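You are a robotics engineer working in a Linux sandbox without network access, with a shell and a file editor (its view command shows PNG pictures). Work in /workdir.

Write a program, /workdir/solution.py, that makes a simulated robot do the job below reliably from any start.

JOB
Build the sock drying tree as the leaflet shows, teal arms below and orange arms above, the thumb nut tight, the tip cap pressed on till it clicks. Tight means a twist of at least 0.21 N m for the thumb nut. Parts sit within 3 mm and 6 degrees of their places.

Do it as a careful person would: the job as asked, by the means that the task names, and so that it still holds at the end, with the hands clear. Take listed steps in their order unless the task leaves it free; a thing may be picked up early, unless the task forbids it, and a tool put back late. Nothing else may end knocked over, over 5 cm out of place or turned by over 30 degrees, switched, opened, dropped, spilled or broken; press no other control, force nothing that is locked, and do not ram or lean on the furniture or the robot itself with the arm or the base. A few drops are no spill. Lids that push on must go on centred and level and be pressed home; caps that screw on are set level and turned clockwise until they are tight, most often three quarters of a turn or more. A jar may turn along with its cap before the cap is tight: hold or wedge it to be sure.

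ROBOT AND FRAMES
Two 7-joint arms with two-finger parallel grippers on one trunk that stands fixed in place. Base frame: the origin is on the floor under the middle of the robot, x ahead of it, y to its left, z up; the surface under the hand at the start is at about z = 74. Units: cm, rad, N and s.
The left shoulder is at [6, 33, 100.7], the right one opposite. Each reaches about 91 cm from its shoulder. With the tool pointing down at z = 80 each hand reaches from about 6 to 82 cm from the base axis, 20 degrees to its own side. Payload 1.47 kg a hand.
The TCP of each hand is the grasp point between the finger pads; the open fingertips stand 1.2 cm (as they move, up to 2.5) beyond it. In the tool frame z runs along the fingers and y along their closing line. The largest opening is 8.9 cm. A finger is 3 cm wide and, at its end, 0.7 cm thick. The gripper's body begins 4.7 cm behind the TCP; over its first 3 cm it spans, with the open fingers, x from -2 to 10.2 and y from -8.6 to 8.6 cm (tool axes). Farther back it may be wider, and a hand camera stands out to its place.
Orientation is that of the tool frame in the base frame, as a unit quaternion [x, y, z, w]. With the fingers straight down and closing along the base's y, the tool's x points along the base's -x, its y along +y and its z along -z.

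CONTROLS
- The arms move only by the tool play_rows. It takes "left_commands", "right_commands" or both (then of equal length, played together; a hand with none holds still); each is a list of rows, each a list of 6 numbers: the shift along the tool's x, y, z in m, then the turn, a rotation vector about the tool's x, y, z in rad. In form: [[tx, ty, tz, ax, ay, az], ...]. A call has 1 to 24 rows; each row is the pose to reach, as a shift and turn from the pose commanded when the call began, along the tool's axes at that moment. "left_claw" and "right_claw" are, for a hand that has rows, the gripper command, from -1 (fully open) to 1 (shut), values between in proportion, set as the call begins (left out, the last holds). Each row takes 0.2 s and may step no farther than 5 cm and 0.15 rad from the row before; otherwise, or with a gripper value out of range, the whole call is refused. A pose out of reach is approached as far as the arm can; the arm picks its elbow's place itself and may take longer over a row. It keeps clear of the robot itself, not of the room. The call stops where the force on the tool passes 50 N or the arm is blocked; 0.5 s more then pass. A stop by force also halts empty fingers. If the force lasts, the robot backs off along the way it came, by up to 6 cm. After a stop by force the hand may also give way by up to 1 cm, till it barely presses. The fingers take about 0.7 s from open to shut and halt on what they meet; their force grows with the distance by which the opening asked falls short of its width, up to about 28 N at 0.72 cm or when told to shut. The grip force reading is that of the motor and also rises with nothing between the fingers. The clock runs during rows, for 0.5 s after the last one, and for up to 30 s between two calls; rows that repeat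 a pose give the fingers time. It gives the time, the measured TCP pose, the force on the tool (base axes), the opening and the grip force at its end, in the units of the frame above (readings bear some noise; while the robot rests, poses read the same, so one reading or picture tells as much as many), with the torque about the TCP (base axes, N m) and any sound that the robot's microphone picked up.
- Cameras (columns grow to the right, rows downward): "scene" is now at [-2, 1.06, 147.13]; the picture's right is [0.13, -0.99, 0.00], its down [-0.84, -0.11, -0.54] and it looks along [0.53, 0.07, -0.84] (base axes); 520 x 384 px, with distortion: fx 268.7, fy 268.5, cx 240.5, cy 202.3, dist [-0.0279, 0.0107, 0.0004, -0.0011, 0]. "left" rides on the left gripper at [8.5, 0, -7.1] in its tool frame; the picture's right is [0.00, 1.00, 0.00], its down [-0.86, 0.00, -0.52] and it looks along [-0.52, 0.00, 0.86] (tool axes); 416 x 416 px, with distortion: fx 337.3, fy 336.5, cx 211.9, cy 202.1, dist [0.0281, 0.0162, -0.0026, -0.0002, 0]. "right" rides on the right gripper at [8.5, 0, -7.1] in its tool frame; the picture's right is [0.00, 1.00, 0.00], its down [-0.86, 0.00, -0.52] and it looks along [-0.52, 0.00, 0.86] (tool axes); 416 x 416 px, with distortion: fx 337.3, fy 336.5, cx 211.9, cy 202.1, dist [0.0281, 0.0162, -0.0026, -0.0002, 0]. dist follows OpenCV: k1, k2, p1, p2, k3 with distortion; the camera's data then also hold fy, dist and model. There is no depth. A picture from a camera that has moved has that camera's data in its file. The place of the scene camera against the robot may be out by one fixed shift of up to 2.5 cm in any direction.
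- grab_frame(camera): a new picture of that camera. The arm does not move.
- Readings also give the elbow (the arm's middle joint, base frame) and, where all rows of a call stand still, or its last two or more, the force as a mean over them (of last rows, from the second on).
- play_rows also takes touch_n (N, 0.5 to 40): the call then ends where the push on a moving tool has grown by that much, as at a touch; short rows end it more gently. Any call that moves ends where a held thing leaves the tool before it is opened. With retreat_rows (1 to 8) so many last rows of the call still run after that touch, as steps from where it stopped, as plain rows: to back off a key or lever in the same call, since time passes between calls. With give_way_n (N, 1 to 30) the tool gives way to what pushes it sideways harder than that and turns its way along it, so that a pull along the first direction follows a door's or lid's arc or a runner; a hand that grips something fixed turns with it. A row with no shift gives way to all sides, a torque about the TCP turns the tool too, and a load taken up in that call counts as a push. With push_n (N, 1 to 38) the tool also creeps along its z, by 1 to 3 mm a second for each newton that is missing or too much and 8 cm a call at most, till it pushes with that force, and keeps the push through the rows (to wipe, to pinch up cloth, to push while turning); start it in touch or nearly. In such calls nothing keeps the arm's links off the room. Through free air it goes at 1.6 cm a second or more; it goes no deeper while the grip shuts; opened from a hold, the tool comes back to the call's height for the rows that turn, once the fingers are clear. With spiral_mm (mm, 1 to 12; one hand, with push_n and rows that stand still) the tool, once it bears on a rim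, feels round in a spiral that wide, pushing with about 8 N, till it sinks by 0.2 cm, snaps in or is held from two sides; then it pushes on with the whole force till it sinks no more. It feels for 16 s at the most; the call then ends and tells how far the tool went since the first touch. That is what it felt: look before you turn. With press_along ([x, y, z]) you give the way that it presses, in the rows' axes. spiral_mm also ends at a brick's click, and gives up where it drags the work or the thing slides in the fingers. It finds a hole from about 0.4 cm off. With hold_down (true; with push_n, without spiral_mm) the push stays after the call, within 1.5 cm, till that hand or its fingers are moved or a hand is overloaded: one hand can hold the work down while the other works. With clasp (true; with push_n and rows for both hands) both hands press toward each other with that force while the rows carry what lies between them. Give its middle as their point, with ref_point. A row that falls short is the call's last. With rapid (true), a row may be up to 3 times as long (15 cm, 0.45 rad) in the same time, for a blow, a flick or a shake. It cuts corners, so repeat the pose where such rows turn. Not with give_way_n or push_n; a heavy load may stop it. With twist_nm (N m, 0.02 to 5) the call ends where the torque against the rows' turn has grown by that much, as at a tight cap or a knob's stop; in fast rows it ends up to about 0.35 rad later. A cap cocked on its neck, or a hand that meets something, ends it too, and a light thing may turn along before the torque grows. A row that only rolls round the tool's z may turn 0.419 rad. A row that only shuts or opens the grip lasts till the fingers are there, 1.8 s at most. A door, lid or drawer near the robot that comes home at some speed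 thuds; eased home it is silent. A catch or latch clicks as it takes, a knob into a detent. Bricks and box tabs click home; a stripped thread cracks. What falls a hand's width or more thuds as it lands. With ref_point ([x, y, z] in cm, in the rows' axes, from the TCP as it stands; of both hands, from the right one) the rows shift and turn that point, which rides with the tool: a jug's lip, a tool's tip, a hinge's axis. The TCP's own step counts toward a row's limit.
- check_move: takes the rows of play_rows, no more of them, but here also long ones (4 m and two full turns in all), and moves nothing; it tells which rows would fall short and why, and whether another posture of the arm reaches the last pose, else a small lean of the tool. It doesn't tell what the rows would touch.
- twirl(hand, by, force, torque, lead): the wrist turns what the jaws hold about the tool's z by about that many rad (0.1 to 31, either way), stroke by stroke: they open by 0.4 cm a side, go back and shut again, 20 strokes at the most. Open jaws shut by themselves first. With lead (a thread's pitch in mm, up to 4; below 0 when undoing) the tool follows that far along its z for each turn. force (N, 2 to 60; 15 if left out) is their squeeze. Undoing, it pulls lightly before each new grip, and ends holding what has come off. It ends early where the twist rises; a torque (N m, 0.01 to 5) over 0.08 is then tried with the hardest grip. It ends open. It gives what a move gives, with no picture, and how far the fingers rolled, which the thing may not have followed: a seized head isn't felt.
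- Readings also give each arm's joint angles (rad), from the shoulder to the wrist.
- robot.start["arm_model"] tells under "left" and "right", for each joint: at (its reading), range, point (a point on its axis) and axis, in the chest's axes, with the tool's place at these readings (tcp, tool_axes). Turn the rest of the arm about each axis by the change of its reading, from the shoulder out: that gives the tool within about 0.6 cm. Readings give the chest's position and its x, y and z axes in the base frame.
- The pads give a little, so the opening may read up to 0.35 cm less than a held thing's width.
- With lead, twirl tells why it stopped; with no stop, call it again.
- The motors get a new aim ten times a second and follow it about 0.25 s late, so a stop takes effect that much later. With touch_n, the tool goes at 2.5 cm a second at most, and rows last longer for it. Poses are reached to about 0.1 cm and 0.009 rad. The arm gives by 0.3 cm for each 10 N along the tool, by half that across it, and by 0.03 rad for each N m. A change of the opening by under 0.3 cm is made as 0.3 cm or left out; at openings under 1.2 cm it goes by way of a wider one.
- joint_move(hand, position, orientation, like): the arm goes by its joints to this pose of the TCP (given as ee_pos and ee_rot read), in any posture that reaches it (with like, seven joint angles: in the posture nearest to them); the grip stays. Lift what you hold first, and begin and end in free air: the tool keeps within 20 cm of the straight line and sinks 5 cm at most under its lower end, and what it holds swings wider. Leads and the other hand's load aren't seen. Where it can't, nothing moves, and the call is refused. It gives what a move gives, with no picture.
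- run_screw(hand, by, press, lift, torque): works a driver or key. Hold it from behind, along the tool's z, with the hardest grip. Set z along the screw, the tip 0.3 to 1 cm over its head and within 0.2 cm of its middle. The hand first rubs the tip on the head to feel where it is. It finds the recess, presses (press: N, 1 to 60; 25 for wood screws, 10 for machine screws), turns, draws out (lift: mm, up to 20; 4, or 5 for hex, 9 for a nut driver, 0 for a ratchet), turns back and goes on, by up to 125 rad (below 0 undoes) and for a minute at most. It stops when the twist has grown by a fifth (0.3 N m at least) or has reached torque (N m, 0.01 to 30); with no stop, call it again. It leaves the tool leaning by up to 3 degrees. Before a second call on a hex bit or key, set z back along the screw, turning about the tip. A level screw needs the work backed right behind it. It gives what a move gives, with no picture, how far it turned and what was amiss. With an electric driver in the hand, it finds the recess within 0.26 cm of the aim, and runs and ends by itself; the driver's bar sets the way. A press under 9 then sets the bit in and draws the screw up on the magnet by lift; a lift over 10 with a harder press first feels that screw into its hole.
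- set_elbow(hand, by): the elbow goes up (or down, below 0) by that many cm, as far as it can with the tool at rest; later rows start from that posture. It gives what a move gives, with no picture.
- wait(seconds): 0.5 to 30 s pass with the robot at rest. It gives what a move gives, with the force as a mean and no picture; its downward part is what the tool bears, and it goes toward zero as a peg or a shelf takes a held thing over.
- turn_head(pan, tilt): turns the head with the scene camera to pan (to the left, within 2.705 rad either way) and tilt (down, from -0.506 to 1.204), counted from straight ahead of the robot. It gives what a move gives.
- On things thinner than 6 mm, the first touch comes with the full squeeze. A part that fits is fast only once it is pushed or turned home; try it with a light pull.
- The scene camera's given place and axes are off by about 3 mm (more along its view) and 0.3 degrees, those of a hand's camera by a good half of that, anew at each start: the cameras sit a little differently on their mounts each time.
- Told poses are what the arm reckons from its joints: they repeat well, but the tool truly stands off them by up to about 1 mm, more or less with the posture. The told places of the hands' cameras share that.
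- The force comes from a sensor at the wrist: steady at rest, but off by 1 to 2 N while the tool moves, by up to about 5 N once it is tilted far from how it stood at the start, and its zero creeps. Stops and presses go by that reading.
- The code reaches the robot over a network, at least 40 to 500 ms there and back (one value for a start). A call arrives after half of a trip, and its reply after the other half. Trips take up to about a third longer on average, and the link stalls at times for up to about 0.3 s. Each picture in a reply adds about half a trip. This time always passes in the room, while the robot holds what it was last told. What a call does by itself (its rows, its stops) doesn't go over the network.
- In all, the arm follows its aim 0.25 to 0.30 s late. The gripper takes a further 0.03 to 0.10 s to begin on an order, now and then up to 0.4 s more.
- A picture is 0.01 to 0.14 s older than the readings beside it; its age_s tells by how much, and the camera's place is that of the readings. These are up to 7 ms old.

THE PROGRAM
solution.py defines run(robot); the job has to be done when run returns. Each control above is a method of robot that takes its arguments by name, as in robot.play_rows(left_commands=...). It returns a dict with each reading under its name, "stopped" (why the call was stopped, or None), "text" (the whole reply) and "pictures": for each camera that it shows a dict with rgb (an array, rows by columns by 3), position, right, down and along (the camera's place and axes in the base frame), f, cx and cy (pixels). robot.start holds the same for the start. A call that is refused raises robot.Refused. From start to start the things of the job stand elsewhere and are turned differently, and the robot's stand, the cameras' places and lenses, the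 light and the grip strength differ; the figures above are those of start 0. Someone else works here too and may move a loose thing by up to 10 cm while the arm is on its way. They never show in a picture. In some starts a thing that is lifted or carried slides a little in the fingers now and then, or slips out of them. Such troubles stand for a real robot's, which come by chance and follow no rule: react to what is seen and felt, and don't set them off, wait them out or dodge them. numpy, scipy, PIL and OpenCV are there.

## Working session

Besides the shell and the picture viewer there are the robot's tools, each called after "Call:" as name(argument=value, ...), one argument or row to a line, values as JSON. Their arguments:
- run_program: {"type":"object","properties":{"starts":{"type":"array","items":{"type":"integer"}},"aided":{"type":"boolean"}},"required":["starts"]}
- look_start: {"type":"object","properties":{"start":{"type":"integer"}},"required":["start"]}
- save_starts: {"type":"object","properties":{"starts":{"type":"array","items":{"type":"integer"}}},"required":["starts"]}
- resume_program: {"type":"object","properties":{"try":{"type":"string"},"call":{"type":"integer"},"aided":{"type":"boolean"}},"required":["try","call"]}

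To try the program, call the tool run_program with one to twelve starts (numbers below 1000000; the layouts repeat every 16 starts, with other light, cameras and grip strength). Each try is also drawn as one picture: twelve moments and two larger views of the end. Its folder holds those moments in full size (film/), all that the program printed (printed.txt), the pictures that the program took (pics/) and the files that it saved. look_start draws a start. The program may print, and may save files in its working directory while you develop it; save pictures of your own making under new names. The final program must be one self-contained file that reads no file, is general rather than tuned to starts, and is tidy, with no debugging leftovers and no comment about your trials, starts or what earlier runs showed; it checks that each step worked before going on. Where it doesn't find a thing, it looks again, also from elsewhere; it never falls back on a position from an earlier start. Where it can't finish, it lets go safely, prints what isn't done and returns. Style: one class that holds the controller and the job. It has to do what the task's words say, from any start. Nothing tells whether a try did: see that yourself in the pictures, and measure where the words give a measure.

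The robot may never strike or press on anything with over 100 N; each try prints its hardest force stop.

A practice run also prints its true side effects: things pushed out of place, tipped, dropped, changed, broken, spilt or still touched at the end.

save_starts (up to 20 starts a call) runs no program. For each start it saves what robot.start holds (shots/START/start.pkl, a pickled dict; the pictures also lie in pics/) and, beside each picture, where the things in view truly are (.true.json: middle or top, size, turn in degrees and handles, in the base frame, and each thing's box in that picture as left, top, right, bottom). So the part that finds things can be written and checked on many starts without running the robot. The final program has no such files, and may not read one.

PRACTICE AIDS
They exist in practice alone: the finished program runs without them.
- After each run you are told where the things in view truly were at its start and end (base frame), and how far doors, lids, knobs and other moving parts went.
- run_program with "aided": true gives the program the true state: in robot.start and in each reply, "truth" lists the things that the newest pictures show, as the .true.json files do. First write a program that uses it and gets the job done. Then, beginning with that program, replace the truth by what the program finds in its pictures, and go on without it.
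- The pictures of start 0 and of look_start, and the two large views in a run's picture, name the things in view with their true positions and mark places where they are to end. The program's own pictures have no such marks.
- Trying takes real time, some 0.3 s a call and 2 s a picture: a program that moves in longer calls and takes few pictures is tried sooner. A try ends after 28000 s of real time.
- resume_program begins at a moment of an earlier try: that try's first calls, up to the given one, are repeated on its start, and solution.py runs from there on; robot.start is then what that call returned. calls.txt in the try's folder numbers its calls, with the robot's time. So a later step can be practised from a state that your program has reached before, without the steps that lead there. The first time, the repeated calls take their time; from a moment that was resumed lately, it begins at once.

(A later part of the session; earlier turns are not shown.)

View /workdir/v/a1.png

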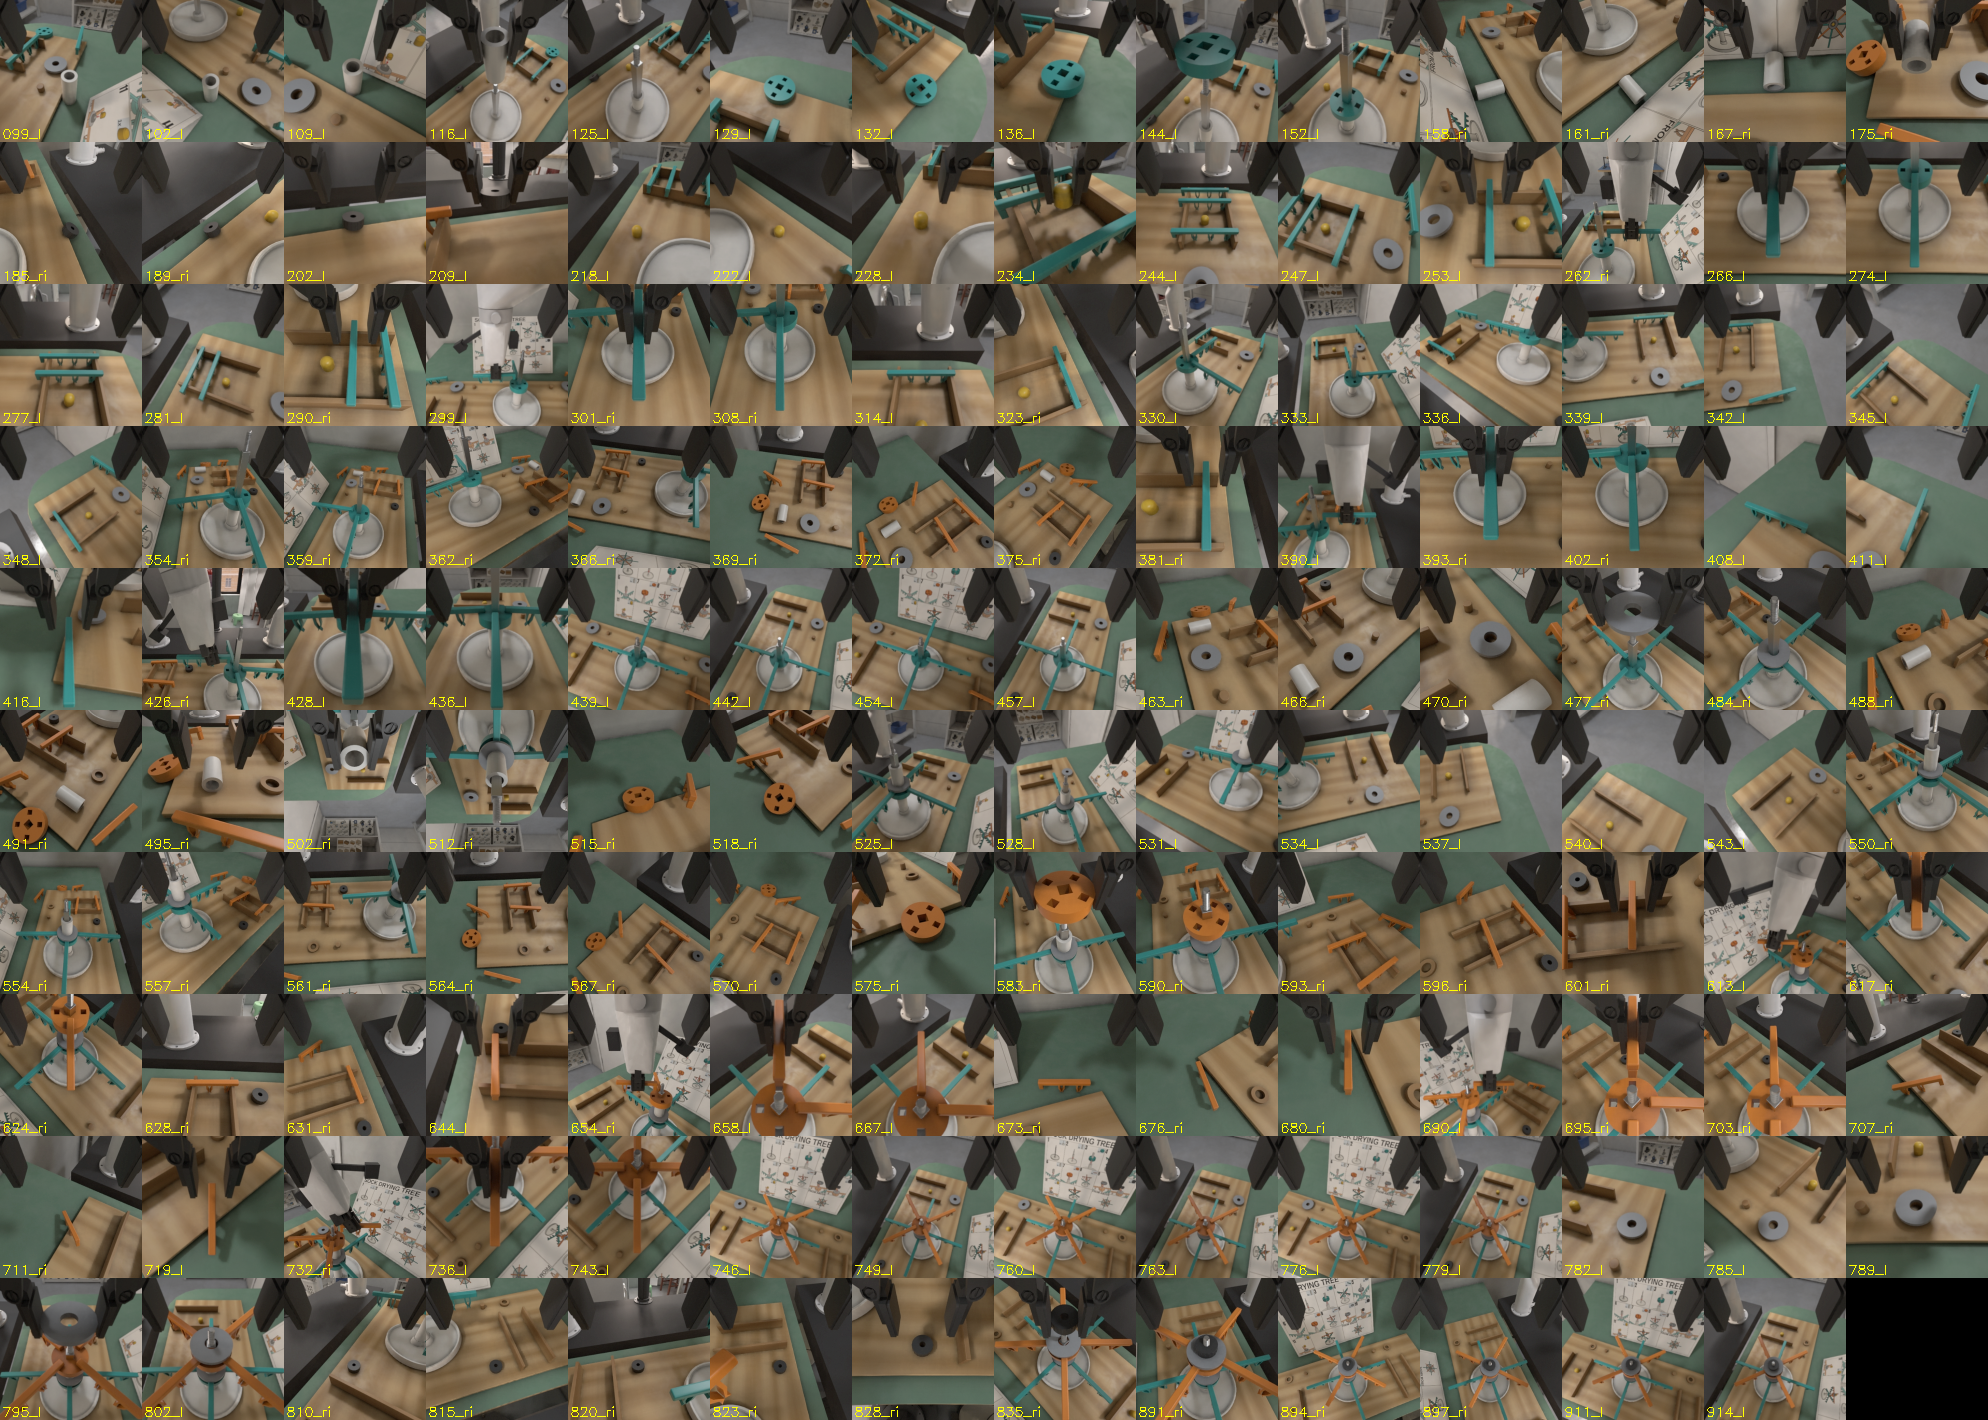

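View /workdir/v/a2.png

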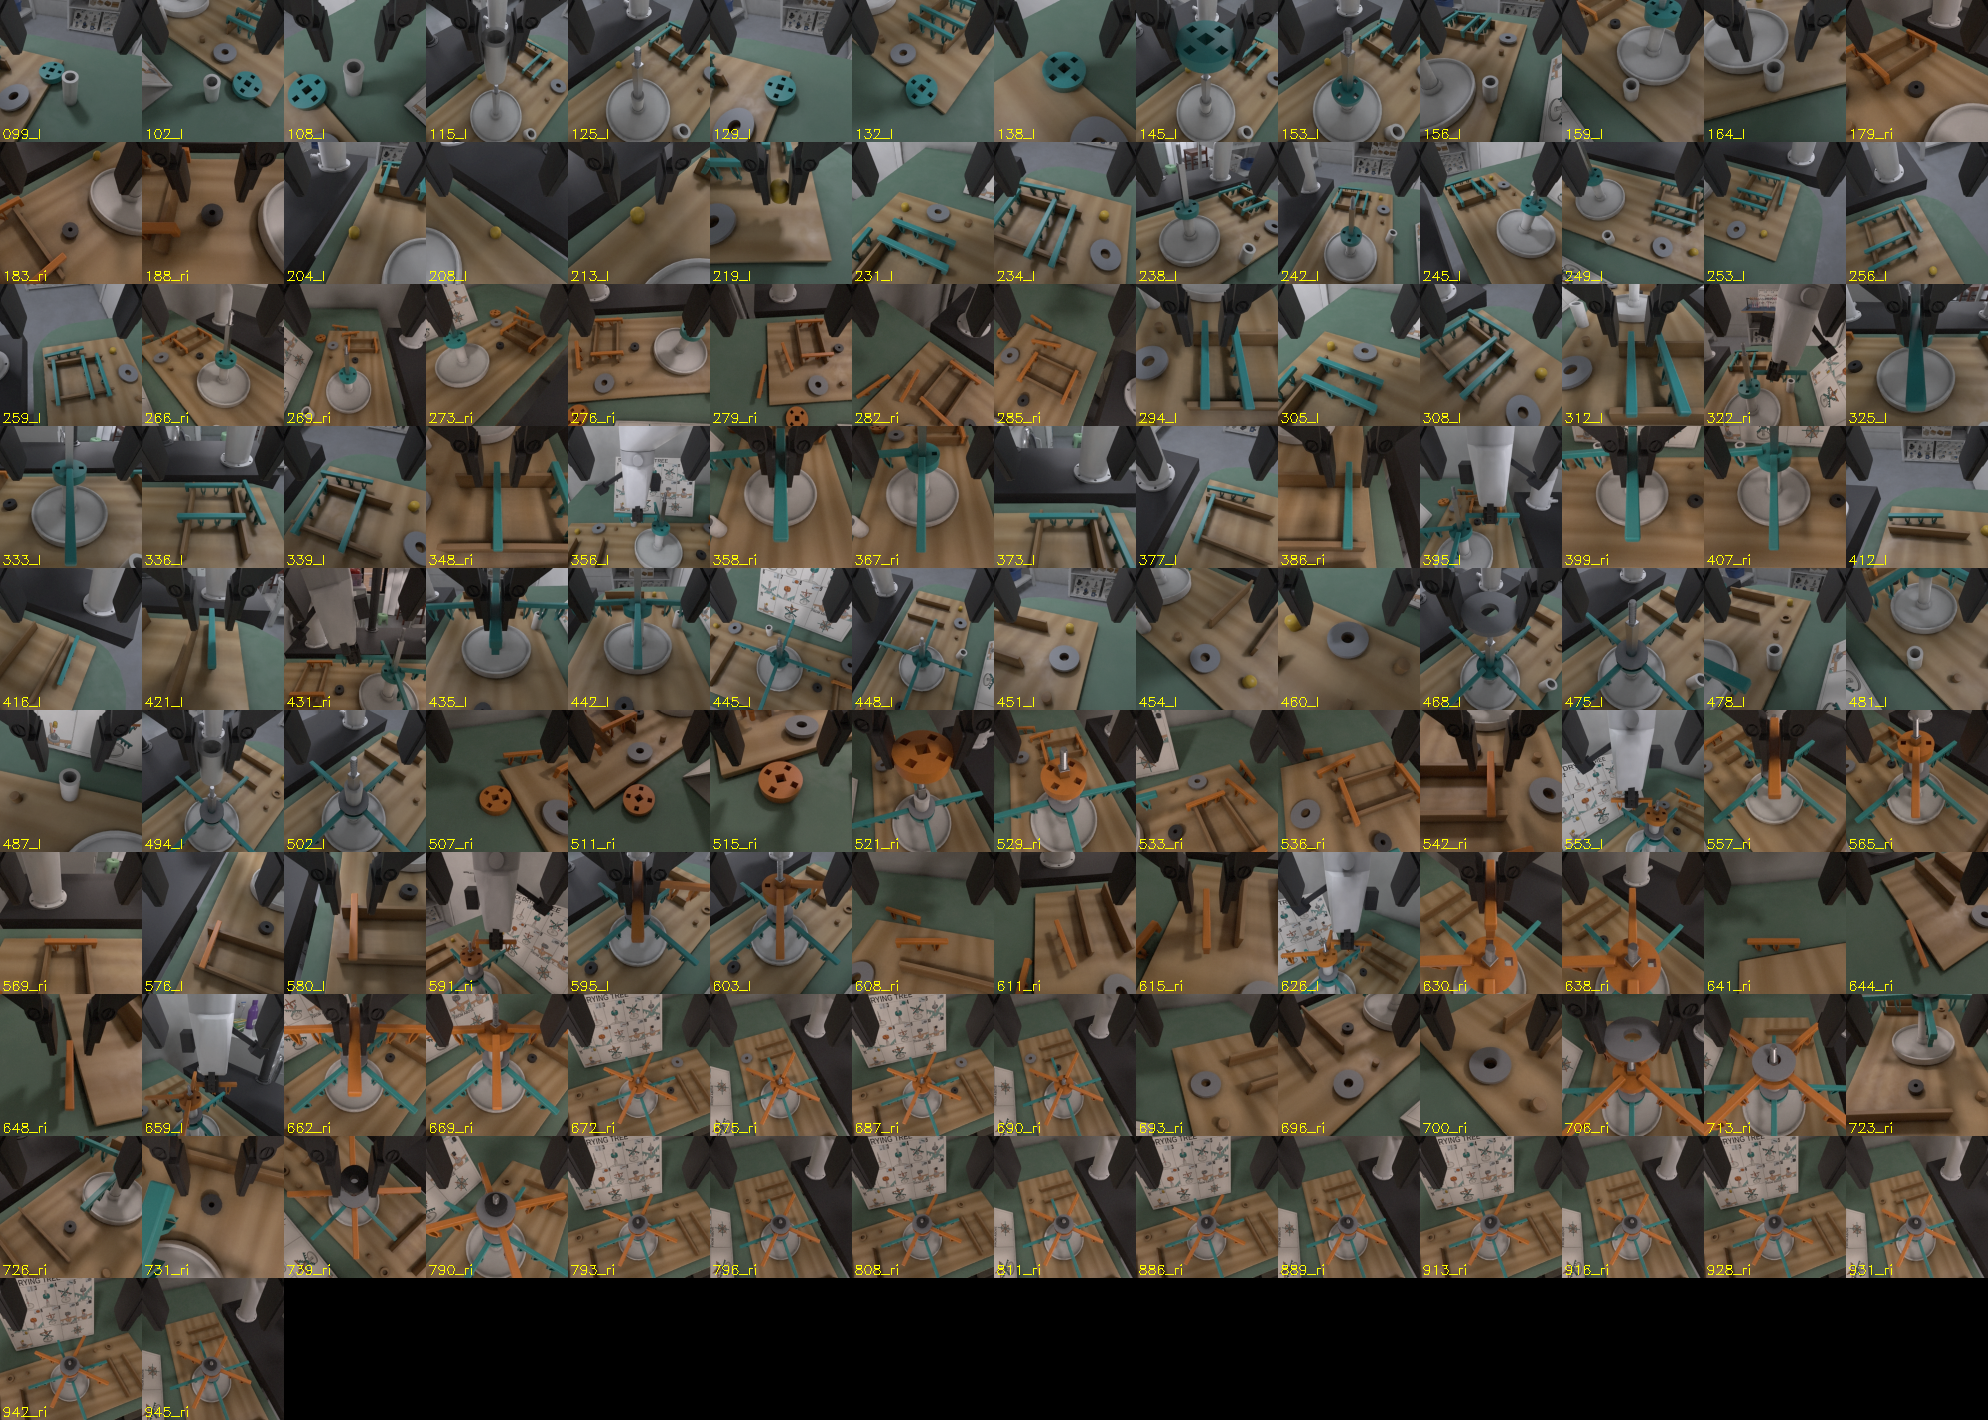

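```bash
cd /workdir && cmp solution.py runs/063_start176/solution.py && cmp solution.py runs/064_start999998/solution.py && echo "identical to tested file"; grep -n "^import\|^from\|^class \|^def run" solution.py; grep -n -i "truth\|pickle\|open(\|debug\|todo" solution.py | head
```

```text
identical to tested file
7:import functools
8:import itertools
9:import math
10:from types import SimpleNamespace as Record
12:import cv2
13:import numpy as np
14:from scipy.spatial.transform import Rotation
821:class SockTree:
2154:def run(robot):
```

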